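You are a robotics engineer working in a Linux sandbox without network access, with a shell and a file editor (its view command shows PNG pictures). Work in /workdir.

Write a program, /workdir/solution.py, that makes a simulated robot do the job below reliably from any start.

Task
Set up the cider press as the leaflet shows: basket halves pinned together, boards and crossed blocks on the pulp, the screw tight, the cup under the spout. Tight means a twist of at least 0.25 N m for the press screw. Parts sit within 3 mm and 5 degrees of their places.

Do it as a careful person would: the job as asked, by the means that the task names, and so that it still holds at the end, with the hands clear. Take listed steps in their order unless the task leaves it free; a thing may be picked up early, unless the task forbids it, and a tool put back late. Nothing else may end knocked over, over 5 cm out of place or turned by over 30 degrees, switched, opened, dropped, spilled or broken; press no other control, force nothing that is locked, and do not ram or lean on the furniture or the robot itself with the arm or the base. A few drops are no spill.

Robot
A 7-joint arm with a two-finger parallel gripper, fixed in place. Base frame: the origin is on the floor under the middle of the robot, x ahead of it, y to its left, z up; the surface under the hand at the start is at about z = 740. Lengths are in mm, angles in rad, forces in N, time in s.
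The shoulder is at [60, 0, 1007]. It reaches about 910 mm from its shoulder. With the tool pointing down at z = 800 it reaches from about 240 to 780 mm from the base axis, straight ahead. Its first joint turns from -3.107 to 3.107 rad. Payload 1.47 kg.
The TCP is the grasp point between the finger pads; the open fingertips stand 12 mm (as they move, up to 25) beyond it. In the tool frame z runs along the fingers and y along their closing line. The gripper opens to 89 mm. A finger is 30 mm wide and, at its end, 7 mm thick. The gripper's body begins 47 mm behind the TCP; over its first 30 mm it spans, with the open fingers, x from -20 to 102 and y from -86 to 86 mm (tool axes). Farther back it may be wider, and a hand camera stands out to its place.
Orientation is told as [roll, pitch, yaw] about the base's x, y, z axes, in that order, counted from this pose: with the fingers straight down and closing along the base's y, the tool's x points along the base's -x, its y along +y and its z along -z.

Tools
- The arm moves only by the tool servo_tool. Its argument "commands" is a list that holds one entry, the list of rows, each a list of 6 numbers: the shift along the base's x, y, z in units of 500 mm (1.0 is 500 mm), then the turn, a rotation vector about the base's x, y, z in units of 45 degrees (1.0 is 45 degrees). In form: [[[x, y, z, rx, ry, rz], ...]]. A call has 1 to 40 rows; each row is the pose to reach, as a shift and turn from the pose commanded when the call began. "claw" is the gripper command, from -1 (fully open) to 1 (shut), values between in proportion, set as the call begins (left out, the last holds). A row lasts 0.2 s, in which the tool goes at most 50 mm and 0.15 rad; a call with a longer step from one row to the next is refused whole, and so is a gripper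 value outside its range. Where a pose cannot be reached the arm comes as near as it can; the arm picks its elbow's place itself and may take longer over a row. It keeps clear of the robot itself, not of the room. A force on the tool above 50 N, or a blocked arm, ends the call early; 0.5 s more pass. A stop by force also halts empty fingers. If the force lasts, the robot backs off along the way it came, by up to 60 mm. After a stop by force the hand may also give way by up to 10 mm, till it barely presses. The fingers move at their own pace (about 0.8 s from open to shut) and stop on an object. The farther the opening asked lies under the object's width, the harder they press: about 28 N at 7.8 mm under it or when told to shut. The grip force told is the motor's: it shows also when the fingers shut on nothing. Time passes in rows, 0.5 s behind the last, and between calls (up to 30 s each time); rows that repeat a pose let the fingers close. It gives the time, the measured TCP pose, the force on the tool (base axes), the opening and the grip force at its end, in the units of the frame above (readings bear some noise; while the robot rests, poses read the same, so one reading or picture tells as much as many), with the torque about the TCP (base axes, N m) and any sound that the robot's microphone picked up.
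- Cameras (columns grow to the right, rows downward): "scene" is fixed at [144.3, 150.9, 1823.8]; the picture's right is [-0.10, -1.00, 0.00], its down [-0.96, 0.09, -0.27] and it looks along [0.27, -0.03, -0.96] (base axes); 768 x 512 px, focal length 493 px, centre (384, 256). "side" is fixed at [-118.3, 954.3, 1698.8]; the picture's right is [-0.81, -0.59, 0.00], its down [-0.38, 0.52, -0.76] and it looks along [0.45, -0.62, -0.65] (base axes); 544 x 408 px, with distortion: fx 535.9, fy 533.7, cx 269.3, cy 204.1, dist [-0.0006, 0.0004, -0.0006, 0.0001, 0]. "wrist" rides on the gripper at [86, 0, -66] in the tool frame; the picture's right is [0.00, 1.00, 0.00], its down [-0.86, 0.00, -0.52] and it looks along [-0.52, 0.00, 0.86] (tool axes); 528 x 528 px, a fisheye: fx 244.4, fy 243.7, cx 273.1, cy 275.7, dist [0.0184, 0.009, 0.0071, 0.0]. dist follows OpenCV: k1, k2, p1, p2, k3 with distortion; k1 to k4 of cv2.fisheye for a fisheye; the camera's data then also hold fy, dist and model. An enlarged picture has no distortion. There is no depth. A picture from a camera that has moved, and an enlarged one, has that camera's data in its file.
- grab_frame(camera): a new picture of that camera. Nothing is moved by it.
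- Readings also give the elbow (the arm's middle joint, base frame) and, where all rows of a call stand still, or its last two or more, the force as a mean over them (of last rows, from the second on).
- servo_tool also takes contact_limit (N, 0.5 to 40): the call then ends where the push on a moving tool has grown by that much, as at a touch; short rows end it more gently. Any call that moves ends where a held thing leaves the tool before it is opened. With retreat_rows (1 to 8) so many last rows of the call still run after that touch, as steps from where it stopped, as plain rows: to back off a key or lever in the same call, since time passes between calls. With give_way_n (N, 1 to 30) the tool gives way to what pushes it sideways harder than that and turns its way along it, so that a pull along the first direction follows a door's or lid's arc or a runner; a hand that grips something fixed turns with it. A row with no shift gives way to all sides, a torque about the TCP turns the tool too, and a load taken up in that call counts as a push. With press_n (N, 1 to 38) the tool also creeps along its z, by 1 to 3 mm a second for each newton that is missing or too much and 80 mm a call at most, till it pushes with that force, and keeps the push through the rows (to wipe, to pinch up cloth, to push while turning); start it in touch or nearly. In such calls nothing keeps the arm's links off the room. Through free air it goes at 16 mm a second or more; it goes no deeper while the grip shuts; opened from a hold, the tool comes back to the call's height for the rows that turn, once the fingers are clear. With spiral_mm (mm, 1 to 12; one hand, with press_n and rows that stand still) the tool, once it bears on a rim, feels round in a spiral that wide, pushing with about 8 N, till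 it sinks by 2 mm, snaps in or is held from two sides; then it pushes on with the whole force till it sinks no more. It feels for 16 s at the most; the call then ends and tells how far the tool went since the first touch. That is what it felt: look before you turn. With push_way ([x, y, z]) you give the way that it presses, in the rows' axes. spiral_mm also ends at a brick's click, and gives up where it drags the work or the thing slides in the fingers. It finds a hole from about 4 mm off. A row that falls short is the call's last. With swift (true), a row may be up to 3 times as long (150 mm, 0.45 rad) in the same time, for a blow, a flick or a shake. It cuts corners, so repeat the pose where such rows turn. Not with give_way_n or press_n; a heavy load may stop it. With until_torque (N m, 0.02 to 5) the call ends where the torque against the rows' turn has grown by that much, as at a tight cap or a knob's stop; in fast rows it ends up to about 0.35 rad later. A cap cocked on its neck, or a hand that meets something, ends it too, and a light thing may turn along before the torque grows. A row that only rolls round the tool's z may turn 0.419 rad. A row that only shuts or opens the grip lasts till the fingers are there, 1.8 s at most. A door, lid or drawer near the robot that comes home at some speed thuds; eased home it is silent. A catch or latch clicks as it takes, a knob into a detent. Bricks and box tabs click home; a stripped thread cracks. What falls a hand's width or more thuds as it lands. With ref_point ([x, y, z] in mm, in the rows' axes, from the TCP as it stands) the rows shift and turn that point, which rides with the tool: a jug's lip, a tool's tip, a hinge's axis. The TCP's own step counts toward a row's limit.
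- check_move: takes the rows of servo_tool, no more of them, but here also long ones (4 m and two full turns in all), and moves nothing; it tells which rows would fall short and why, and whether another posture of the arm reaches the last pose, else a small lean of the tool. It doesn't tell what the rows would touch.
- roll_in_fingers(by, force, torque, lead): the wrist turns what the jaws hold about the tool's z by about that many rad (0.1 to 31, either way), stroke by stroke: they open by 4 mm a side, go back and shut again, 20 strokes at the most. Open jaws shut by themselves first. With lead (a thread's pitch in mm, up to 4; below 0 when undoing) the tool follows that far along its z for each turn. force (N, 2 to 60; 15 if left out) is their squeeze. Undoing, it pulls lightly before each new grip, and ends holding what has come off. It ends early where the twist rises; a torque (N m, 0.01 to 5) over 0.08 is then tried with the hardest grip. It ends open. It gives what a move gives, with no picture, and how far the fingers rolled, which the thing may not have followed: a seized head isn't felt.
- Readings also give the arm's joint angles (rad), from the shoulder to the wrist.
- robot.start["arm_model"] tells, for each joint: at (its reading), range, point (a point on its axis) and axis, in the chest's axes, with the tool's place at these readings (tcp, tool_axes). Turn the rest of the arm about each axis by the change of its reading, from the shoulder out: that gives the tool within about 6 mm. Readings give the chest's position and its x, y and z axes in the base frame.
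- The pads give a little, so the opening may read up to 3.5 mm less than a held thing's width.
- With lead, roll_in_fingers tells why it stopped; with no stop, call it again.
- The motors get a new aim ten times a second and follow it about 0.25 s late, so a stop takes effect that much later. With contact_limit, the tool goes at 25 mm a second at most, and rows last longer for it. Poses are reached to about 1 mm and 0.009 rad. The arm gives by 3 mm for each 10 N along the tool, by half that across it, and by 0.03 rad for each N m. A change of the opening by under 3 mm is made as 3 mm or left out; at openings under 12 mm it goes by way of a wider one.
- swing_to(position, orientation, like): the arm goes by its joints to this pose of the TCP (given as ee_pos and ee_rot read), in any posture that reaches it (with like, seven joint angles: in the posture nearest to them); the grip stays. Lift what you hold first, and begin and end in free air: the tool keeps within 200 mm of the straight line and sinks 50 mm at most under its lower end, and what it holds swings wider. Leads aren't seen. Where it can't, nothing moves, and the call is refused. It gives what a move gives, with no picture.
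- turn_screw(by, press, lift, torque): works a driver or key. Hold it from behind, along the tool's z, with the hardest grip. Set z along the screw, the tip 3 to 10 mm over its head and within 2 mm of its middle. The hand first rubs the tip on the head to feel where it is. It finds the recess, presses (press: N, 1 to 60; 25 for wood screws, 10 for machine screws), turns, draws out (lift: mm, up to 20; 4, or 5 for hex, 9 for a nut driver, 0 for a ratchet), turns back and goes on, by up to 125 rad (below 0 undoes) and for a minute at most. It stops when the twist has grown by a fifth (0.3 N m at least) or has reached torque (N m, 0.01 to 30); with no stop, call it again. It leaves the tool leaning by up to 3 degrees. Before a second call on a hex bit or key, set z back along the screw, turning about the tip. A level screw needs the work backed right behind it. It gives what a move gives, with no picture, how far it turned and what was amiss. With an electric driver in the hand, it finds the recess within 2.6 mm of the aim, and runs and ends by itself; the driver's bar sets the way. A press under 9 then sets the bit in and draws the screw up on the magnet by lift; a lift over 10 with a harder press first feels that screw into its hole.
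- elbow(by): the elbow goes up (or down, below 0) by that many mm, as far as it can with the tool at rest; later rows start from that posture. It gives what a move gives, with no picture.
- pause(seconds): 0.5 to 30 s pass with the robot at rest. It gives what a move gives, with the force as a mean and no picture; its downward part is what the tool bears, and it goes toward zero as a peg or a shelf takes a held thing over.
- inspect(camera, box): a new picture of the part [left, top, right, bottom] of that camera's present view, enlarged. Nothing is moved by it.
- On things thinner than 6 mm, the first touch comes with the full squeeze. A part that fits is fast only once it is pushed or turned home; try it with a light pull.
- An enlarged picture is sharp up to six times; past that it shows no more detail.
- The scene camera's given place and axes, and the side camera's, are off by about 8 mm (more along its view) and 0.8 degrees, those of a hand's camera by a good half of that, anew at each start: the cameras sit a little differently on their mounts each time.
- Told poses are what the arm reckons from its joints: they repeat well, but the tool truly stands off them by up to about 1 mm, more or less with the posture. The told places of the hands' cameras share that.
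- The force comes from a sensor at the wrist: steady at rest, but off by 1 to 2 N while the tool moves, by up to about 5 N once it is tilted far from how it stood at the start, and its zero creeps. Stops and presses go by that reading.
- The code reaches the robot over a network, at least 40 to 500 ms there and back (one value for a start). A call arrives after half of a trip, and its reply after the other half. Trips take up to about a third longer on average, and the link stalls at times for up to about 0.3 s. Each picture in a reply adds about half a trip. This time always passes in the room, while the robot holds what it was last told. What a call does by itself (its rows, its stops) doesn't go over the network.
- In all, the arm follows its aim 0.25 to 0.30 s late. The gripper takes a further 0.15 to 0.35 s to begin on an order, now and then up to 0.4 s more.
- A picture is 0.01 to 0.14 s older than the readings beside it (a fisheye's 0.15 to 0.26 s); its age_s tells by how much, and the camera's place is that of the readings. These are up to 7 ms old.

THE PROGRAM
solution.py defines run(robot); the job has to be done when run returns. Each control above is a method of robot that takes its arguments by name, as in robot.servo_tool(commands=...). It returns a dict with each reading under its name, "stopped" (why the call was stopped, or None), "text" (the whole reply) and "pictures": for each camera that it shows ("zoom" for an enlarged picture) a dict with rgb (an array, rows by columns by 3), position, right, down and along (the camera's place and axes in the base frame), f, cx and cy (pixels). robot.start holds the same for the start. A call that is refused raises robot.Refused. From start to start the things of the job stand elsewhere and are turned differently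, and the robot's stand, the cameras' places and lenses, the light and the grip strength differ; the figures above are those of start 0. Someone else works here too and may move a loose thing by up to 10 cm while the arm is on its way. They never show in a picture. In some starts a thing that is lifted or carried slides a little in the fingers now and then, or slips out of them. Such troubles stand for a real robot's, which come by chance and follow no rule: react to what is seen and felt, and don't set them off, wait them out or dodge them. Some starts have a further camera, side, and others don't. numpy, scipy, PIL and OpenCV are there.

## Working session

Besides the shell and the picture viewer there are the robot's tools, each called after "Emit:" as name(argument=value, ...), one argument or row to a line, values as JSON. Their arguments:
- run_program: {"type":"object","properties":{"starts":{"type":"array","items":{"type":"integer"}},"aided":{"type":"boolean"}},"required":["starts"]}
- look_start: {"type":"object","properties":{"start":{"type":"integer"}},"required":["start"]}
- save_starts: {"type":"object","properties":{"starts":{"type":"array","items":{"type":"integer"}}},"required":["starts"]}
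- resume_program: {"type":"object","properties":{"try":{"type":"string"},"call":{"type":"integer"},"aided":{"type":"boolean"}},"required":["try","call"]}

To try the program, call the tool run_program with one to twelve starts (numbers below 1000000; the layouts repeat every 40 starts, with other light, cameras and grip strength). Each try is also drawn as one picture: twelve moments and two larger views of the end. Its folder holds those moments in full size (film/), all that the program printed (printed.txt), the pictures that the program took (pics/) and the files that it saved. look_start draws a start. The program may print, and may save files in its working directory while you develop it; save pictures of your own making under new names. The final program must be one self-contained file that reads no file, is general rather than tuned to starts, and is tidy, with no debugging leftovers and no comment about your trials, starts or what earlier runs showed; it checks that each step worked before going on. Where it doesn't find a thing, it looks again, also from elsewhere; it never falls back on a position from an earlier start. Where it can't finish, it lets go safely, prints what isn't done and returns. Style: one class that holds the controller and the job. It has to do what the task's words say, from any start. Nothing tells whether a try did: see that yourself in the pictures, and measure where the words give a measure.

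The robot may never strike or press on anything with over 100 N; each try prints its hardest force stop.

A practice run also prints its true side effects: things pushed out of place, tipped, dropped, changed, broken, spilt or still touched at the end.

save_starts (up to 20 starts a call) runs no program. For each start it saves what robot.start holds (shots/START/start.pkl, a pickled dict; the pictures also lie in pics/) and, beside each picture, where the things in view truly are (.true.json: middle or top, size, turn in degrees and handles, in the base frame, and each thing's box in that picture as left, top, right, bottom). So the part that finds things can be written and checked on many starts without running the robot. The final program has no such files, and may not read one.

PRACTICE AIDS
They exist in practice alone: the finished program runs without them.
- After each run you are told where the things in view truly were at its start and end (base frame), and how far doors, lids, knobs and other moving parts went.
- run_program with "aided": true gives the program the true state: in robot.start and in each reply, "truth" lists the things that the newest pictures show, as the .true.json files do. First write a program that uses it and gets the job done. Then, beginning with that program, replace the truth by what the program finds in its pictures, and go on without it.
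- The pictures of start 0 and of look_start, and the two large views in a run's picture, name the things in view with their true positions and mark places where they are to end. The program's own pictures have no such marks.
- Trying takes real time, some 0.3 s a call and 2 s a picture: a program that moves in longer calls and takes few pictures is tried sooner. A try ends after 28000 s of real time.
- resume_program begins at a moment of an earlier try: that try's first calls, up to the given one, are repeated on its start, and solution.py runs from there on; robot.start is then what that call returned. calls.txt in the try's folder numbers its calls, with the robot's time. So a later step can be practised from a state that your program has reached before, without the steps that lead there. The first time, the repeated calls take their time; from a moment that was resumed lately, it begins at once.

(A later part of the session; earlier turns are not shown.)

```bash
cd /workdir; ls runs/038_start140 | head; cut -c1-200 runs/038_start140/dbg.txt | awk '$1>=40 && $1<=560' | head -130
```

```text
calls.txt
dbg.txt
film
film.png
lookouts.pkl
pics
printed.txt
solution.py
states.pkl
views.pkl
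 42    doubt rack 0.97 0.7 139 [0.0 -2.6 0.8 | -0.0 0.0 0.0] E(1.0 -0.8 0.0) z0.0
 42    doubt disc 0.86 1.0 231 [1.7 2.0 1.0 | -0.0 -0.0 0.0] E(0.9 -0.1 0.0) z0.0
 42    doubt pin 0.79 0.66 174 [2.6 2.0 -0.1 | -0.0 -0.0 2.6] E(-0.2 -0.8 0.0) z40.0
 42    doubt pin 0.74 0.84 169 [1.0 2.1 -0.2 | -0.0 0.0 -3.6] E(0.7 -0.6 0.0) z40.0
 43    cand screw [0.74 1.   0.7  0.9  1.  ] 198 E(2.9 0.3 -1.8) z1.7
 43 missing []
 43 CHECKPOINT
 43 grip basket half [36.3 -56.3 113.1 | 37.2 12.5 -138.8] 24 1.83 to [0.2 0.0 84.0 | 0.0 0.0 180.0] 
 46    swing [-0.39  0.07  0.55  0.02 -0.55 -0.05  0.3 ] 64.83 None
 50    track basket half 0.79 0.94 394 [-1.4 1.1 -0.0 | -0.0 0.0 0.1]
 52    track basket half 0.83 0.95 383 [0.2 -0.1 -0.0 | -0.0 0.0 -0.1]
 55    track basket half 0.74 0.88 350 [0.1 -1.1 -0.0 | -0.0 0.0 0.9]
 55    bias 13.9 E(-0.8 0.4 -0.0) z-0.0 
 57    SLIP at [ 367.  692. 1034.] gap 0.0
 57    TEXT heard: thud
 57 SETBACK the basket half has slipped out
 62    swing [ 0.29  0.05 -0.61  0.01  0.36 -0.06 -0.15] 33.73 None
 65    doubt block 0.41 0.78 111 [5.7 4.0 0.1 | 0.0 0.0 -10.4] E(3.5 0.3 -0.0) z-0.0
 67    doubt basket half 0.85 0.98 672 [1.3 -0.4 0.8 | -0.0 0.0 -0.1] E(-0.6 1.7 -0.0) z-0.0
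 68    doubt pin 0.74 0.73 119 [0.2 -3.3 -0.0 | 0.0 -0.0 0.2] E(3.1 -1.3 0.0) z40.0
 68    doubt pin 0.72 0.88 120 [1.0 -1.9 -0.1 | 0.0 -0.0 7.5] E(2.9 0.3 0.0) z40.0
 71    novel [71.51 55.98 11.15  2.56] [256. 644.] [306. 564.] [6. 4.] [-104.  159.]
 74    swing [-0.45  0.11  0.82  0.03 -0.46 -0.08  0.22] 58.21 None
 78    doubt board 0.18 0.73 270 [-0.7 -2.1 0.0 | -0.0 -0.0 9.3] E(15.3 4.0 -0.0) z-0.0
 79    doubt cup 0.93 0.94 201 [-0.3 -0.2 -0.1 | -0.0 -0.0 0.0] E(1.8 -0.0 0.0) z0.0
 84    novel [67.82 61.51  2.32] [226. 618.] [263. 540.] [-22.  -7.]
 86    swing [ 0.33  0.04 -0.51  0.01  0.23 -0.01 -0.13] 35.58 None
 90    doubt pin 0.85 0.0 135 [-2.7 1.2 -0.1 | -0.0 0.0 -3.0] E(1.1 -3.8 0.0) z40.0
 91    doubt screw 0.79 0.92 91 [-2.1 -4.8 0.2 | -0.6 1.9 9.3] E(2.9 0.3 -1.8) z1.7
 91    novel [3.69 2.73 2.29] [539. 521.] [911. 321.] [791. 451.]
 95    doubt pin 0.79 0.55 149 [1.1 2.6 -0.2 | -0.0 0.0 -0.7] E(-0.1 -1.1 0.0) z40.0
 95    doubt pin 0.73 0.6 196 [-1.1 2.4 -0.2 | -0.0 0.0 -4.5] E(2.3 -1.8 0.0) z40.0
 96    doubt screw 0.72 0.96 224 [3.7 4.3 0.2 | 0.3 -2.4 19.2] E(-0.3 -1.3 -0.2) z5.5
 99    novel [48.96 45.09  9.3   2.84] [268. 532.] [216. 605.] [336. 830.] [793. 512.]
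105    swing [-0.39  0.06  0.56 -0.01 -0.32  0.04  0.17] 51.9 None
111    identify basket half 4 [256. 645.   6.] 0.53 1820 [314.4 621.4 746.1 | 16.6 -90.1 26.4] E(0.3 0.8 0.9) z6.1
111    identify block 4 [256. 645.   6.] 0.5 422 [254.0 647.3 745.7 | -25.0 -41.4 -58.8] E(-11.4 69.7 2.6) z5.7
114    swing [ 0.4   0.04 -0.52 -0.    0.23  0.02 -0.14] 43.36 None
119    swing [-0.56  0.1   0.73 -0.01 -0.35  0.06  0.21] 65.7 None
124    identify basket half 4 [226. 618.   6.] 0.47 1852 [314.3 621.2 746.1 | 16.7 -90.1 26.2] E(0.2 0.6 0.9) z6.1
124    identify block 4 [226. 618.   6.] 0.58 419 [247.8 656.8 749.6 | 33.0 -20.5 113.6] E(-11.8 68.0 8.0) z9.6
126    swing [ 0.58  0.12 -0.79  0.03  0.39 -0.1  -0.23] 74.13 None
137    identify basket half 4 [263. 540.   6.] 0.41 1857 [313.5 621.1 745.2 | 16.9 -89.8 25.7] E(-0.4 0.3 0.1) z5.2
137    identify block 4 [263. 540.   6.] 0.58 434 [302.7 548.5 784.8 | -69.4 -113.4 -32.6] E(37.1 -28.6 28.5) z44.8
149    identify basket half 4 [306. 565.   6.] 0.48 1869 [314.0 620.3 744.8 | 16.5 -89.6 26.1] E(0.1 -0.0 -0.0) z4.8
149    identify block 4 [306. 565.   6.] 0.55 438 [293.9 534.4 770.4 | -57.2 -94.2 -43.2] E(27.5 -41.1 17.6) z30.4
150    swing [ 0.23  0.04 -0.51  0.02  0.38 -0.07 -0.14] 33.51 None
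156    swing [-0.25  0.05  0.51 -0.01 -0.36  0.04  0.14] 37.52 None
162    identify basket half 4 [336. 832.   6.] 0.25 804 [411.5 808.3 830.3 | 59.8 -92.6 -113.8] E(82.7 219.6 39.1) z90.3
162    identify block 4 [336. 832.   6.] 0.33 247 [375.2 852.5 792.4 | 114.4 -23.4 23.7] E(114.3 259.5 38.1) z52.4
164    swing [ 0.26  0.05 -0.6   0.02  0.4  -0.07 -0.15] 33.02 None
173    identify basket half 4 [539. 522.   6.] 0.31 751 [527.7 539.3 867.9 | 128.1 31.1 -71.4] E(-221.3 49.1 15.3) z127.9
173    identify basket half 4 [539. 511.  30.] 0.28 508 [494.9 569.8 858.9 | 93.5 56.2 -56.4] E(-232.0 62.6 16.4) z118.9
173    identify basket half 4 [539. 484.  88.] 0.27 1252 [447.0 456.4 905.8 | -70.2 9.1 -41.0] E(-228.9 18.2 140.5) z165.8
173    identify block 4 [539. 522.   6.] 0.39 376 [568.3 471.0 761.6 | -7.0 -21.2 -47.4] E(303.6 -110.5 20.8) z21.6
173    identify block 4 [539. 511.  30.] 0.42 288 [549.8 461.1 753.6 | 3.8 12.7 -47.1] E(289.5 -124.4 13.3) z13.6
173    identify block 4 [539. 484.  88.] 0.36 432 [529.3 464.7 848.8 | 94.4 -25.5 91.0] E(274.1 -126.6 99.7) z108.8
180    swing [-0.38  0.08  0.68 -0.01 -0.4   0.05  0.19] 48.84 None
185    identify basket half 4 [796. 513.   6.] 0.26 877 [677.9 452.5 832.4 | 157.5 27.6 64.1] E(10.2 5.4 23.3) z92.4
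185    identify basket half 4 [770. 505.  30.] 0.23 1446 [735.3 541.7 771.2 | 0.2 -2.0 -69.6] E(15.2 46.4 32.1) z31.2
185    identify basket half 4 [706. 487.  88.] 0.22 1314 [684.3 400.0 912.6 | 5.0 96.1 75.8] E(-29.8 1.2 96.4) z172.6
185    identify block 4 [796. 513.   6.] 0.5 252 [784.7 475.3 754.1 | 1.7 4.1 112.5] E(523.2 -108.4 14.1) z14.1
185    identify block 4 [770. 505.  30.] 0.45 287 [721.8 505.2 805.1 | 117.1 -42.5 44.9] E(462.5 -87.1 50.3) z65.1
185    identify block 4 [706. 487.  88.] 0.46 388 [725.9 456.7 864.6 | -78.6 93.4 121.0] E(458.2 -119.1 114.5) z124.6
186    swing [ 0.24  0.05 -0.5  -0.01  0.31 -0.01 -0.14] 30.68 None
194    swing [-0.29  0.05  0.5  -0.01 -0.28  0.04  0.13] 35.54 None
199    identify basket half 4 [792. 451.   6.] 0.24 1060 [803.1 417.6 818.2 | -63.8 95.9 107.0] E(31.6 2.0 -8.1) z78.2
199    identify basket half 4 [779. 444.  30.] 0.21 1489 [796.2 439.6 763.3 | -0.1 0.7 149.7] E(31.0 -0.5 23.2) z23.3
199    identify basket half 4 [746. 426.  88.] 0.19 1222 [728.8 352.1 885.4 | -27.7 81.2 100.1] E(-15.4 -43.0 78.7) z145.4
199    identify block 4 [792. 451.   6.] 0.52 257 [777.0 480.2 757.5 | 3.1 8.1 129.0] E(515.9 -102.9 17.5) z17.5
199    identify block 4 [779. 444.  30.] 0.47 280 [762.5 468.6 772.8 | -10.5 4.7 -50.8] E(501.9 -114.1 32.6) z32.8
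199    identify block 4 [746. 426.  88.] 0.42 383 [739.4 436.1 863.1 | -80.8 88.6 121.9] E(471.5 -139.8 113.4) z123.1
212    swing [ 0.37  0.04 -0.56  0.03  0.24 -0.08 -0.13] 38.34 None
216    doubt disc 0.99 1.0 243 [-1.5 -2.1 -0.1 | -0.0 -0.0 -0.0] E(2.6 1.9 0.0) z0.0
217    doubt pin 0.79 0.94 110 [-0.7 -2.3 -0.1 | -0.0 0.0 0.8] E(2.5 -0.1 0.0) z40.0
217    doubt pin 0.7 1.0 134 [0.3 -2.7 -0.1 | 0.0 -0.0 4.0] E(2.9 0.8 0.0) z40.0
218    doubt screw 0.81 0.98 89 [-4.8 -2.5 0.0 | -0.1 2.4 -18.1] E(2.8 -0.1 -2.1) z1.0
221    doubt disc 0.86 1.0 231 [1.8 2.2 1.0 | -0.0 -0.0 0.0] E(1.1 -0.2 0.0) z0.0
222    doubt pin 0.78 0.54 180 [2.1 2.1 -0.0 | -0.0 -0.0 2.9] E(0.3 -1.1 0.0) z40.0
222    doubt pin 0.69 0.81 168 [0.8 2.5 -0.0 | -0.0 0.0 -0.9] E(1.3 -1.4 0.0) z40.0
223    doubt screw 0.74 0.94 208 [3.8 4.4 0.1 | 0.4 -2.4 9.4] E(0.1 -1.2 -0.2) z5.3
229    swing [-0.38  0.09  0.76  0.02 -0.46 -0.08  0.2 ] 48.47 None
239    swing [ 0.44  0.08 -0.65 -0.02  0.26  0.01 -0.16] 46.17 None
246    doubt rack 0.83 0.58 119 [0.9 3.5 -0.4 | 0.0 0.0 -0.0] E(2.8 1.1 0.0) z0.0
246    doubt disc 0.9 0.91 202 [-3.1 -2.5 -0.4 | -0.0 -0.0 0.0] E(2.9 2.0 0.0) z0.0
246    doubt pin 0.78 0.0 127 [-3.3 -3.2 -0.0 | -0.0 0.0 -3.9] E(3.3 -1.2 0.0) z40.0
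246    doubt pin 0.84 0.0 98 [-2.5 -3.3 -0.1 | -0.0 0.0 -5.1] E(3.5 0.1 0.0) z40.0
250    doubt block 0.82 0.86 111 [0.1 0.1 -0.2 | -0.0 0.0 -0.1] E(2.1 -0.7 -0.0) z-0.0
274    doubt cup 0.89 0.92 199 [-1.2 -2.5 -0.9 | -0.0 0.0 0.0] E(1.5 -0.3 0.0) z0.0
276    doubt basket half 0.85 0.98 669 [-1.4 -0.5 -0.7 | -0.0 -0.0 0.1] E(0.8 1.8 -0.0) z-0.0
277    doubt pin 0.74 0.31 136 [2.2 2.1 0.0 | -0.0 -0.0 5.4] E(-1.3 -1.4 0.0) z40.0
279    doubt screw 0.85 0.81 236 [-3.2 -2.8 0.8 | -0.3 1.7 -8.6] E(3.3 0.2 -2.2) z0.9
281    again block 0.09 0.52 0.6 E(219.6 209.5 0.0) z0.0
283    again block 0.12 0.24 0.34 E(328.8 176.2 -0.0) z-0.0
285    again block 0.16 0.4 0.52 E(141.7 307.9 0.0) z0.0
287    again block 0.17 0.42 0.46 E(48.3 -46.7 0.0) z0.0
287    hunch block 0.12 E(-11.8 68.0 8.0) z9.6
287    hunch basket half 0.17 E(0.3 0.8 -0.5) z4.8
287 missing []
289    press 0.81 395 [0.4 -0.9 0.0 | 0.0 -0.0 0.5]
291    press 0.86 395 [-0.0 -0.0 -0.0 | 0.0 0.0 0.0]
291 CHECKPOINT
291 grip basket half [53.0 -41.6 108.9 | -53.0 -22.4 -125.4] 24 5.16 to [640.0 281.9 740.0 | 0.0 0.0 90.0] 
296    track basket half 0.59 0.77 442 [0.1 1.3 1.2 | 0.1 -0.0 -0.0]
298    track basket half 0.67 0.73 357 [0.0 0.3 0.5 | 0.1 -0.0 0.0]
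301    track basket half 0.7 0.69 237 [-0.0 -0.2 0.1 | -0.0 0.1 0.2]
301    bias 14.8 E(-2.3 0.5 -0.5) z4.3 
305    held 0.81 0.61 275 [0.8 -0.0 -0.2 | 0.2 -4.8 -0.3] 14.4 T(-2.8 -2.0 3.7) M(-1.5 -0.4 4.0) tilt 5/5
307    held 0.82 0.62 287 [-0.1 -0.0 0.0 | -0.1 -0.0 0.0] 14.4 T(-2.1 -1.9 3.9) M(-1.6 -0.3 4.1) tilt 0/0
309    held 0.8 0.63 287 [-0.1 -0.1 0.0 | -0.1 -0.0 -0.0] 14.4 T(-2.5 -1.8 3.6) M(-1.7 -0.4 4.1) tilt 0/0
309    short 1.1 [2.8 0.7 2.3] E(-0.8 0.9 0.9) z1.1
312    track basket half 0.68 0.75 410 [-1.0 0.2 0.0 | 0.0 0.0 -0.2]
312 CHECKPOINT
312 grip basket half [34.8 -57.4 116.7 | 49.4 16.5 -135.6] 24 5.44 to [713.1 486.9 740.0 | 0.0 0.0 -45.0] 
315    swing [-0.28  0.04  0.45  0.03 -0.47 -0.1   0.22] 49.84 None
319    track basket half 0.8 0.97 423 [-1.2 -0.0 -0.0 | -0.0 0.0 -0.3]
321    track basket half 0.69 0.97 402 [-0.1 0.2 -0.0 | -0.0 0.0 -0.1]
324    track basket half 0.66 0.97 370 [-1.1 -1.0 -0.0 | 0.0 -0.0 1.8]
324    bias 13.9 E(-0.3 0.7 -1.0) z-0.0 
326    SLIP at [756. 408. 937.] gap 0.0
326 SETBACK the basket half has slipped out
332    doubt pin 0.73 0.36 119 [1.3 -2.8 -0.0 | 0.0 -0.0 -1.0] E(1.7 -1.4 0.0) z40.0
333    doubt screw 0.77 0.83 206 [1.0 -0.3 0.3 | -0.3 -0.5 5.1] E(1.3 -1.4 -0.6) z4.3
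334    doubt block 0.04 0.0 106 [0.9 -4.2 -0.6 | -1.7 0.1 -2.9] E(-11.8 68.0 8.0) z9.6
334    novel [66.11 43.99  9.9   3.64  3.47] [880. 524.] [892. 387.] [260. 572.] [162. 629.]
340    novel [17.74 14.03 12.78 10.55  8.5   6.86] [-359. 1000.] [-169. 1212.] [-212. 1102.] [-167.  842.]
343    swing [ 0.5   0.09 -0.76  0.02  0.34 -0.08 -0.18] 55.79 None
347    novel [69.16 52.88 17.61 12.53 12.37  9.65] [865. 542.] [865. 412.] [1063.  572.] [858. 750.]
351    doubt rack 0.99 0.7 139 [-1.0 -3.7 0.8 | -0.0 0.0 0.1] E(-0.2 -0.8 0.0) z0.0
351    doubt disc 0.86 1.0 231 [3.1 2.5 0.9 | -0.0 -0.0 -0.0] E(-0.2 -0.5 0.0) z0.0
```

View /workdir/runs/038_start140/film.png

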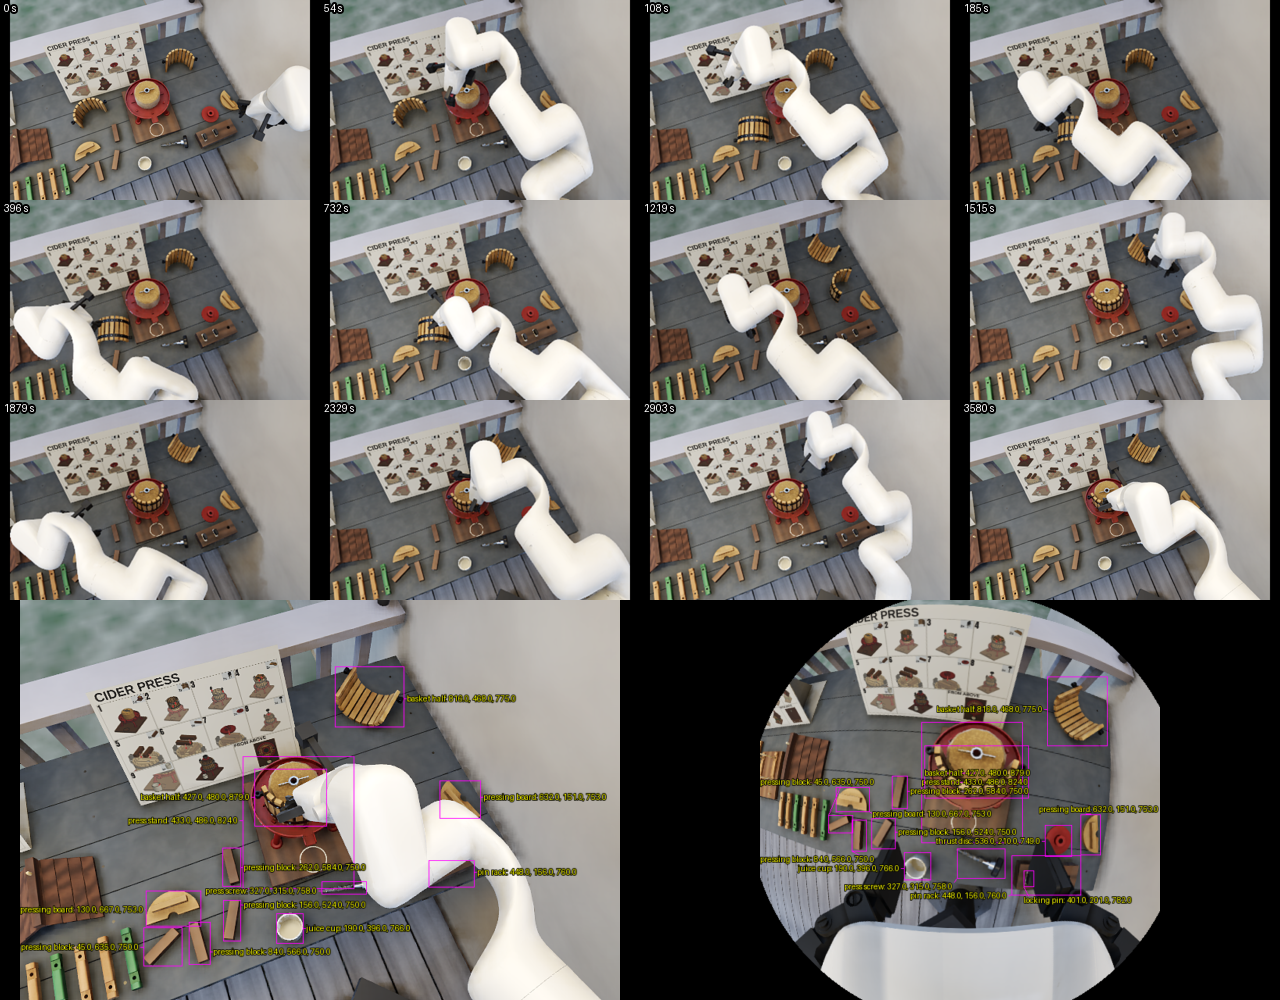

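```bash
cd /workdir; sed -n 1,430p src/5_job.py
```

```text
# ---------------------------------------------------------------- the robot and the job

class CiderPress:
    def __init__(self, robot):
        self.robot, start = robot, robot.start
        model, chest = start["arm_model"], np.array(start["chest position"])
        self.model = Record(
            at=np.array(model["at"]), limits=np.array(model["range"]), points=model["point"] + chest,
            axes=unit(np.array(model["axis"])),
            tool=pose_of(Rotation.from_matrix(np.transpose(model["tool_axes"])).as_matrix(), model["tcp"] + chest))
        self.base = self.model.points[0]
        self.open_air = np.array([440, 150, BENCH_Z])
        self.tool = np.eye(4)
        self.held = None
        self.note(start)
        self.opening = self.gap
        self.lens = view_of(start["pictures"]["wrist"])
        self.correction = np.eye(4)
        self.stand = None
        self.things = []
        self.hunches = []
        self.earlier = {}
        self.last_seen = None
        self.work_area = None
        self.border = None
        self.front = None
        self.in_the_way = []
        self.nearer = None
        self.failed_grips = []
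        self.moves = 0
        self.berth = WIDE_BERTH
        self.steps = leaflet_steps()
        self.tight = False
        self.mast = obstacle(drum(22, 0, 1000), shift(*(self.base + MAST)[:2], BENCH_Z))
        self.furniture = [obstacle(box(-2000, 2000, -2000, 2000, -50, 0, step=2000), shift(z=BENCH_Z)),
                          obstacle(drum(49, 0, 310), shift(*self.base[:2], BENCH_Z)), self.mast]

    # ------------------------------------------------------------ the arm's geometry

    def forward(self, joints):
        """Tool poses for rows of joint angles, with a point on each joint's axis and that axis."""
        chain, points, axes = np.tile(np.eye(4), (len(joints), 1, 1)), [], []
        for angles, point, axis in zip((joints - self.model.at).T, self.model.points, self.model.axes):
            points.append(chain[:, :3] @ [*point, 1])
            axes.append(chain[:, :3, :3] @ axis)
            link = np.tile(np.eye(4), (len(joints), 1, 1))
            link[:, :3, :3] = Rotation.from_rotvec(angles[:, None] * axis).as_matrix()
            link[:, :3, 3] = point - link[:, :3, :3] @ point
            chain = chain @ link
        return chain @ self.model.tool, np.stack(points, axis=1), np.stack(axes, axis=1)

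    def inverse(self, tools):
        """Joint angles with the elbow up for each tool pose, and how awkward they are (inf: out of reach)."""
        tools = np.array(tools)
        wrist = tools[:, :3, 3] - 200 * tools[:, :3, 2] - self.base
        bearing = np.arctan2(wrist[:, 1], wrist[:, 0])
        yaw = np.arctan2(-tools[:, 1, 0] - tools[:, 0, 1], tools[:, 1, 1] - tools[:, 0, 0])
        joints = np.outer(bearing, [1, 0, 0, 0, 0, 0, 1]) + [0, 0.2, 0, 1.9, 0, 1.05, pi]
        joints[:, 6] -= yaw
        low, high = self.model.limits.T + [[0.1], [-0.1]]
        low[2:], high[2:], high[0] = [0, 0.62, -2.4, 0.1, -9], [0, 3.1, 2.4, 2.9, 19], LEFTMOST
        for _ in range(22):
            reached, points, axes = self.forward(joints)
            angles = Rotation.from_matrix(tools[:, :3, :3] @ reached[:, :3, :3].transpose(0, 2, 1)).as_rotvec()
            miss = np.c_[tools[:, :3, 3] - reached[:, :3, 3], 300 * angles]
            slopes = np.dstack([np.cross(axes, reached[:, None, :3, 3] - points), 300 * axes])
            slopes[:, 2] = 0
            step = np.linalg.solve(slopes @ slopes.transpose(0, 2, 1) + 30 * np.eye(7), slopes @ miss[..., None])
            joints = np.clip(joints + step[..., 0] / np.maximum(1, np.abs(step).max(axis=1) / 0.5), low, high)
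        joints[:, 6] = (joints[:, 6] + pi) % (2 * pi) - pi
        roll = np.abs(joints[:, 6])
        strain = (2 * ramp(roll, 2.2, 2.85) ** 2 + ramp(joints[:, 3], 1.0, 0.6) ** 2
                  + ramp(joints[:, 3], 2.8, 3.1) ** 2 + ramp(joints[:, 5], 0.6, 0.1) ** 2
                  + ramp(np.abs(joints[:, 4]), 0.8, 2.0) ** 2)
        return joints, np.where((norm(miss, axis=1) < 0.5) & (roll < 2.85), strain, np.inf)

    def bearing(self, point):
        return np.arctan2(*(point - self.base)[1::-1])

    def within_reach(self, tool, fold=2.85):
        """The nearest pose that the arm reaches easily, going from that one toward the middle of its range."""
        excess = max(0, self.bearing(apply(tool, [0, 0, -247])) - LEFTMOST + 0.12)
        tool = shift(*self.base) @ turn(-excess * Z) @ shift(*-self.base) @ tool
        outward = (tool[:3, 3] - self.base) * [1, 1, 0]
        tools = [shift(*share * (400 * unit(outward) - outward)) @ tool for share in np.linspace(0, 1, 12)]
        joints, _ = self.inverse(tools)
        misses = norm(self.forward(joints)[0] - tools, axis=(1, 2))
        return tools[np.argmax((misses < 0.5) & (joints[:, 3] > 0.78) & (joints[:, 3] < fold))]

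    def obstacles(self, without=None):
        things = [self.stand, *self.things] if self.stand else []
        return self.furniture + [obstacle(SHAPES[t.kind], t.pose) for t in things
                                 if t is not without and t is not self.held]

    def room(self, joints, gap, obstacles, load=()):
        """How far hand, arm and load stay from each obstacle (columns) in each posture (rows), up to 40 mm."""
        tools, axles, _ = self.forward(joints)
        hand = hand_shape(round(gap))
        carried = np.vstack([hand.points, np.reshape(load, (-1, 3)), [[0, 0, -190], [0, 0, -250]]])
        forearm = axles[:, 3:4] + np.linspace(0, 1, 6)[:, None] * (axles[:, 4:5] - axles[:, 3:4])
        points = np.hstack([carried @ tools[:, :3, :3].transpose(0, 2, 1) + tools[:, None, :3, 3], forearm])
        margins = np.r_[hand.margins, np.zeros(len(load)), 55, 60, np.full(6, self.berth)]
        room = np.full((len(joints), len(obstacles)), 40.0)
        points = points.astype(np.float32)
        squares = (points ** 2).sum(axis=2)
        for column, body in enumerate(obstacles):
            distances = squares - points @ np.float32(2 * body.middle) + np.float32(body.middle @ body.middle)
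            distances[:, -6:] += 1e9 * (body is self.mast)  # the arm keeps its links off the mast by itself
            rows, near = np.nonzero(distances < np.float32(body.radius + margins + 40) ** 2)
            for first in range(0, len(rows), 20000):
                r, n = rows[first:first + 20000], near[first:first + 20000]
                np.minimum.at(room[:, column], r, depth_outside(points[r, n], body.solids) - margins[n])
        return room

    # ------------------------------------------------------------ moving

    def note(self, reply):
        """Takes in the readings of a reply. They are noisy, so a tool pose that agrees with them is kept."""
        self.joints, self.gap = np.array(reply["joint angles"]), reply["finger_gap"]
        self.force = np.array(reply["ft_force"])  #D
        self.blocked = "blocked" in str(reply["stopped"])
        read = pose_of(Rotation.from_euler("xyz", reply["ee_rot"]).as_matrix(), reply["ee_pos"]) @ TOOL_DOWN
        way, angle = apart(read, self.tool)
        if reply["stopped"] or way > 1.5 or angle > 0.008:
            self.tool = read
        if self.held:
            self.held.pose = self.tool @ self.held.in_hand
            if self.gap < self.held.grip_gap - 4 or "left the tool" in str(reply["stopped"]):
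                lost, self.held = self.held, None
                self.forget([lost])
                self.last_seen = None
                raise Setback(f"the {lost.kind} has slipped out")
        posture(self, reply)  #D
        return reply

    def follow(self, poses, **options):
        """Runs the tool through the poses, one a row. Tells whether it got through without a stop."""
        for first in range(0, len(poses), 40):
            chunk = poses[first:first + 40]
            rows = [[*(p[:3, 3] - self.tool[:3, 3]) / 500, *untwist(p @ inv(self.tool))[3:] / (pi / 4)] for p in chunk]
            self.tool = chunk[-1]
            reply = self.note(self.robot.servo_tool(commands=[np.round(rows, 6).tolist()], **options))
            if reply["stopped"] or apart(self.tool, chunk[-1])[0] > 4: dbg("   stop", str(reply["stopped"])[:50], "of", len(rows), six(inv(chunk[-1]) @ self.tool), self.force)  #D
            if reply["stopped"]:
                return False
        return apart(self.tool, poses[-1])[0] < 8

    def line(self, goal, step=20.0, **options):
        return self.follow(paced([self.tool, goal], step) + [goal], **options)

    def set_opening(self, opening):
        if abs(opening - self.opening) > 1:
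            self.opening = opening
            self.follow([self.tool] * 4, claw=float(np.clip(1 - (opening + 0.4) / 44.6, -1, 1)))

    def stops_above(self, tool, height, inward):
        """The poses by which the tool rises straight to that height, and then moves that far in from the walls."""
        stops = [tool]
        if tool[2, 3] < height:
            top = self.within_reach(shift(z=height - tool[2, 3]) @ tool)
            stops += [between(tool, top, share) for share in (0.25, 0.5, 0.75, 1)]
        if inward:
            way = (self.open_air - stops[-1][:3, 3]) * [1, 1, 0]
            stops.append(self.within_reach(shift(*unit(way) * min(inward, norm(way))) @ stops[-1]))
        return stops

    def load(self):
        """Points of the held thing in the tool's frame."""
        return apply(self.held.in_hand, outline_of(SHAPES[self.held.kind], 1e4 * X)[::3, :3]) if self.held else ()

    def routes(self, goal, first, last):
        """Ways to the goal, by the joints and over whatever lies between, each with its merit.

        They begin with the first sidestep and end with the last.
        """
        obstacles = self.obstacles()
        heights = BENCH_Z + np.array([0, 170, 230, 290, 350, 410, 470])[int(norm((goal - self.tool)[:2, 3]) > 110):]
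        for height, inward in sorted(product(heights, (0, 120, 300)), key=lambda way: way[0] + 0.9 * way[1]):
            out, back = ([tool] * int(step.any()) + self.stops_above(shift(*step) @ tool, height, inward)
                         for tool, step in ((self.tool, first), (goal, last)))
            joints, _ = self.inverse(out + back[::-1])
            joints[:len(out), 6] = np.unwrap([self.joints[6], *joints[:len(out), 6]])[1:]
            joints[len(out):, 6] = np.unwrap(joints[:len(out) - 1:-1, 6])[::-1]
            if np.abs(joints[1:, 6]).max() > 3.05:
                continue
            path = np.vstack([np.linspace(a, b, int(norm((b - a) * [30, 25, 0, 20, 12, 12, 6])) + 1, endpoint=False)
                              for a, b in zip(joints, joints[1:])] + [joints[-1]])
            tools = self.forward(path)[0]
            room = self.room(path, self.gap, obstacles, self.load())
            wanted = np.minimum(*[room[k] + 0.15 * norm(tools[:, :3, 3] - tools[k, :3, 3], axis=1)[:, None]
                                  for k in (0, -1)])
            spare = (room - np.minimum(wanted, 28)).min()
            if room.min() >= min(3, room[0].min() - 1, max(room[-1].min(), -4) - 1):
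                yield spare - 0.01 * (height + inward), np.array([self.tool, *tools[1:-1], goal])
                if spare > -4:
                    return

    def route(self, goal):
        """Tool poses of the best way to the goal; where there is no room to rise, with a sidestep at one end."""
        none, steps = np.zeros(3), 30 * np.array([X, -X, Y, -Y])
        for ends in ([(none, none)], [*product(steps, [none]), *product([none], steps)]):
            if routes := [route for first, last in ends for route in self.routes(goal, first, last)]:
                if len(ends) > 1 or max(r[0] for r in routes) < -22: dbg("   route", len(ends), round(max(r[0] for r in routes)))  #D
                return max(routes, key=lambda route: route[0])[1]
        raise Setback("no free way for the arm")

    def travel(self, goal):
        """Goes to the goal in legs, between which the elbow is seen to."""
        tools = self.route(goal)
        turned = np.cumsum([apart(a, b)[1] for a, b in zip(tools, tools[1:])])
        count = int(turned[-1] / 1.7) + 1
        for leg in np.split(tools[1:], np.searchsorted(turned, turned[-1] * np.arange(1, count) / count)):
            self.right_elbow()
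            if len(leg) and not self.follow(paced([self.tool, *leg], 35 if self.held else 48) + [leg[-1]]):
                raise Setback("the arm was stopped on its way")
        self.right_elbow()

    def right_elbow(self):
        """Brings the elbow back up, by the joints where there is room: it drifts aside in the course of the rows."""
        wanted = self.inverse([self.tool])[0][0]
        path = np.linspace(self.joints, wanted, 9)
        drift = norm(np.diff(self.forward(path[::8])[1][:, 3], axis=0))
        if abs(self.joints[2]) < 0.5 and drift < 45:
            return
        dbg("   swing", self.joints - wanted, drift, self.held and self.held.kind)  #D
        if (abs(wanted[6] - self.joints[6]) < 2 and abs(wanted[6]) < 2.95
                and self.room(path, self.gap, self.obstacles(), self.load()).min() > 18):
            self.swing(self.tool)
        elif drift > 70:
            with suppress(self.robot.Refused):
                self.note(self.robot.elbow(by=150))
                dbg("   lifted elbow", self.joints - wanted)  #D

    def swing(self, tool):
        """Goes to a tool pose nearby by the joints, into the posture with the elbow up."""
        angles = Rotation.from_matrix((tool @ TOOL_DOWN)[:3, :3]).as_euler("xyz")
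        with suppress(self.robot.Refused):
            self.note(self.robot.swing_to(position=tool[:3, 3].tolist(), orientation=angles.tolist(),
                                          like=self.inverse([tool])[0][0].tolist()))

    # ------------------------------------------------------------ looking

    def frame_around(self, points):
        """The part of the hand camera's picture that holds the points."""
        self.lens.pose = self.tool @ CAMERA_MOUNT @ self.correction
        pixels = project(self.lens, points)
        return np.clip([pixels.min(axis=0) - 14, pixels.max(axis=0) + 14], 95, 445).astype(int)

    def picture(self, corners=None):
        """A view from the hand camera, enlarged to the corners where they are given."""
        if corners is None:
            view = view_of(self.robot.grab_frame(camera="wrist")["pictures"]["wrist"], self.correction)
            self.lens.grey = view.grey
        else:
            reply = self.robot.inspect(camera="wrist", box=np.ravel(corners).tolist())
            view = view_of(reply["pictures"]["zoom"], self.correction)
            view.grey = self.lens.grey
        self.tool = view.told @ inv(CAMERA_MOUNT)
        hand = hand_shape(round(self.gap))
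        view.hand = [planes @ inv(self.tool) for planes in hand.solids]
        view.hand_corners = [apply(self.tool, corners) for corners in hand.boxes]
        keep(self, view)  #D
        return view

    def look_at(self, points):
        """A view from the hand camera, enlarged around the points."""
        corners = self.frame_around(points)
        return self.picture(corners if np.diff(corners, axis=0).min() > 25 else None)

    def look(self, *things):
        return self.look_at(np.vstack([extent(thing) for thing in things]))

    def close_ups(self, view, thing):
        """The enlarged tiles of the view just taken that show the thing."""
        first, last = np.searchsorted(TILE_EDGES[1:-1], self.frame_around(extent(thing)) + [[10], [-10]])
        cells = list(product(*map(range, first, last + 1)))
        for cell in cells:
            if cell not in view.tiles:
                view.tiles[cell] = self.picture([TILE_EDGES[list(cell)] - 2, TILE_EDGES[np.add(cell, 1)] + 2])
        return [view.tiles[cell] for cell in cells]

    def with_room(self, wanted, least):
        """That tool pose or, where hand or elbow lack room there, one nearer to the open air over the bench."""
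        for share in np.linspace(0, 1, 11):
            tool = self.within_reach(shift(*share * (self.open_air + 430 * Z - wanted[:3, 3])) @ wanted, 2.65)
            joints, strain = self.inverse([tool])
            from_mast = norm((self.forward(joints)[1][0, 3] - self.base - MAST)[:2])
            if np.isfinite(strain[0]) and from_mast > 125 and self.room(joints, self.gap, self.obstacles()).min() > least:
                break
        return tool

    def vantage(self, point, yaw, slant, distance):
        """A tool pose whose camera looks at the point; yaw counts from the point's bearing, slant from the plumb."""
        camera = shift(*point) @ turn((self.bearing(point) + yaw) * Z) @ turn(-slant * Y) @ TOOL_DOWN @ turn(pi / 2 * Z)
        return self.with_room(camera @ shift(z=-distance) @ inv(CAMERA_MOUNT), 25)

    def solids(self, near, without=()):
        """The solids of the things around a pose, which may hide what stands there."""
        return [planes @ inv(t.pose) for t in [self.stand, *self.things]
                if not among(t, without) and apart(t.pose, near)[0] < 330 for planes in SHAPES[t.kind].solids]

    def best_fit(self, form, starts, views, favour=0.0, **options):
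        """The best of the fits from those poses; the first is ahead by the favour."""
        fits = [fit(form, pose, views, **options) for pose in starts]
        return max(fits, key=lambda found: found.quality + favour * (found is fits[0]), default=Record(quality=0.0))

    def find_stand(self, views):
        middle = self.base + [390, 150, 0]
        found = max((self.best_fit(SHAPES["stand"], sightings(SHAPES["stand"], view, middle, 600, cell=5, count=3),
                                   [view], reach=10) for view in views), key=lambda found: found.quality)
        dbg("stand", found.quality)  #D
        if found.quality > 0.35:
            self.stand = Record(kind="stand", pose=found.pose)
        return found.quality > 0.35

    def calibrate(self, views):
        """Finds how the camera truly sits on the hand, from views of the stand."""
        form, play = SHAPES["stand"], np.r_[ON_SURFACE, 6, 6, 6, 0.02, 0.02, 0.02]
        singles = [fit(form, self.stand.pose, [view], reach=10) for view in views]
        scans = [scan(v, visible_edges(v, form, s.pose, []), s.pose, 1.5) for v, s in zip(views, singles)]
        start, drift = self.stand.pose, np.r_[np.zeros(6), untwist(self.correction)]
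        frame = shift(*start[:3, 3])
        for width in (None, None, 3.0, 2.0, 1.5, 1.0, 1.0):
            rows, offsets, weights = [], [], []
            for view, single, scanned in zip(views, singles, scans):
                if width:
                    scanned = scan(view, visible_edges(view, form, self.stand.pose, []), self.stand.pose, width)
                    offset, weight = nearest_edges(scanned)
                else:
                    seen = apply(view.pose @ inv(view.told @ self.correction), scanned.points)
                    modelled = apply(self.stand.pose @ inv(single.pose), scanned.points)
                    offset, weight = ((seen - modelled) * scanned.normals).sum(axis=1), np.ones(len(seen))
                rows.append(np.c_[leverage(scanned, frame), -leverage(scanned, view.pose)])
                offsets.append(offset)
                weights.append(weight)
            drift += solve(np.vstack(rows), np.hstack(offsets), np.hstack(weights), play, drift, (width or 15) / 3)
            self.stand.pose = frame @ twist(drift[:6]) @ inv(frame) @ start
            for view in views:
                view.pose = view.told @ twist(drift[6:])
        self.correction = twist(drift[6:])
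        shares = [np.mean(np.abs(offset) < 0.6) for offset in offsets]
        dbg("calibration", drift[6:9], drift[9:] * 1000, np.array(shares), np.array([s.quality for s in singles]))  #D
        return min(shares) > 0.5

    def find_furniture(self, view):
        """Finds the bench, and with it the wall at its end, and the leaflets that stand on it."""
        middle, spout = self.stand.pose[:3, 3], self.stand.pose[:3, 0]
        self.ahead = ahead = spout * np.sign(spout @ (middle - self.base))
        self.open_air = middle - 100 * ahead
        del self.furniture[3:]
        yaw = np.arctan2(ahead[1], ahead[0])
        form, corner = SHAPES["bench"], middle - 300 * ahead - 450 * np.cross(Z, ahead)
        bench = self.best_fit(form, sightings(form, view, corner, 250, (yaw - 0.3, yaw + 0.3), 5), [view], reach=8)
        if bench.quality > 0.25:
            self.furniture.append(obstacle(box(-200, 900, -300, -12, 0, 1200, step=300), bench.pose))
        form = SHAPES["leaflet"]
        starts = sightings(form, view, middle + 170 * ahead, 260, (yaw - 0.4, yaw + 0.4), 5)
        leaflet = self.best_fit(form, [p for p in starts if (p[:3, 3] - middle) @ ahead > 60], [view], reach=8)
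        if leaflet.quality > 0.3:
            self.furniture += [obstacle(form, leaflet.pose @ shift(y=y)) for y in (0, 440)]
        dbg("bench", bench.quality, untwist(bench.pose), "leaflet", leaflet.quality, untwist(inv(bench.pose) @ leaflet.pose))  #D

    def vacant(self, kind, pose):
        """Whether a thing can stand there without running into another; a block just sighted may be a part of it."""
        others = self.solids(pose, [t for t in self.things if t.kind == "block" != kind and t.eye is not None])
        overlap = np.mean(depth_outside(apply(pose, INSIDES[kind]), others) < -1) if others else 0
        return overlap < (0.2 if kind == "screw" else 0.08)

    def candidates(self, kind, view, middle):
        """Poses about the middle where a thing of that kind may be."""
        racks = [t.pose @ spin for t in self.things if t.kind == "rack" for spin in spins(2)]
        placed = [self.stand.pose @ spot.pose for spot in self.spots(kind) if spot.tries and not spot.thing]
        if kind == "pin":
            seats = [rack @ shift(x, 0, 40) for rack in racks for x in (-65, -10)]
            return placed + [seat for seat in seats if depth_outside(apply(seat, [15 * Z]), self.solids(seat)) > 6]
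        rest = LYING_SCREW if kind == "screw" else np.eye(4)
        yaws = (0, 2 * pi if kind == "screw" else 0.01 if kind in ROUND else 2 * pi / SYMMETRY[kind])
        poses = sightings(moved(rest, SHAPES[kind]), view, middle, 330, yaws, 3, 6 + PARTS[kind])
        poses = [pose @ rest for pose in poses if self.vacant(kind, pose @ rest)]
        return placed + poses + [rack @ shift(60) for rack in racks if kind == "screw"]

    def refit(self, kind, pose, views, reach=6.0, without=(), rise=0.02):
        """Fits a thing that rests on something, whose height is known to within the rise."""
        tip = 5e-5 if pose[2, 2] > 0.999 else 0.05 * rise
        play, frame = [30, 30, rise, tip, tip, 5e-5 if kind in ROUND and abs(pose[2, 2]) > 0.99 else 0.5], None
        if kind == "screw" and abs(pose[2, 2]) < 0.6:
            play = [20, 0.5, 20, 0.3, 0.01, 0.2]
            frame = pose @ shift(z=110) @ turn((np.arctan2(*pose[2, 1::-1]) - pi / 2) * Z)
        turns = {"screw": [-pi / 9, pi / 9], "pin": [-0.06, 0.06] * int(upright(pose)),
                 "basket half": [-STAVE_PITCH, STAVE_PITCH] * int(upright(pose) and pose[2, 3] < BENCH_Z + 10)}
        return self.best_fit(SHAPES[kind], [pose @ turn(angle * Z) for angle in [0, *turns.get(kind, [])]], views,
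                             0.08 * (kind == "basket half"), others=self.solids(pose, without), play=np.array(play),
                             reach=reach, frame=frame)

    def missing(self):
        return [kind for kind, count in PARTS.items() if sum(t.kind == kind for t in self.things) < count]

    def in_sight(self, thing, view):
        """Whether most of a thing shows in the part of the view that can be enlarged."""
        points = extent(thing)
        pixels = project(view, points)
        shown = ((pixels > TILE_EDGES[0]) & (pixels < TILE_EDGES[-1])).all(axis=1)
        shown &= ~hidden(points + Z, view.pose[:3, 3], view.hand + self.solids(thing.pose, [thing]))
        return shown.mean() > 0.6

    def check_loose(self, view, middle, radius):
        """Forgets the loose things about the middle that are not where they were. Tells whether all are."""
        loose = [t for t in self.loose() if norm((t.pose[:3, 3] - middle)[:2]) < radius and self.in_sight(t, view)]
        gone = []
        for thing in loose:
            found = self.refit(thing.kind, thing.pose, [view], 5, [thing])
            if found.quality < 0.6 or displacement(thing, found.pose) > 3:
                found = self.refit(thing.kind, thing.pose, self.close_ups(view, thing), 8, [thing], 1)
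                dbg("   doubt", thing.kind, round(found.edges, 2), round(found.colour, 2), found.count, six(inv(thing.pose) @ found.pose), err(thing))  #D
                if found.edges < 0.38 or found.quality < 0.48 and displacement(thing, found.pose) > 3:
                    gone.append(thing)
                else:
                    thing.pose = shift(z=(thing.pose - found.pose)[2, 3] * upright(thing.pose)) @ found.pose
        self.forget(gone)
        return not gone

    def forget(self, things):
        self.things = [t for t in self.things if not among(t, things)]
        for thing in things:
            self.last_seen = thing.pose[:3, 3]
        for spot in self.spots():
            if among(spot.thing, things):
                spot.thing = None
```

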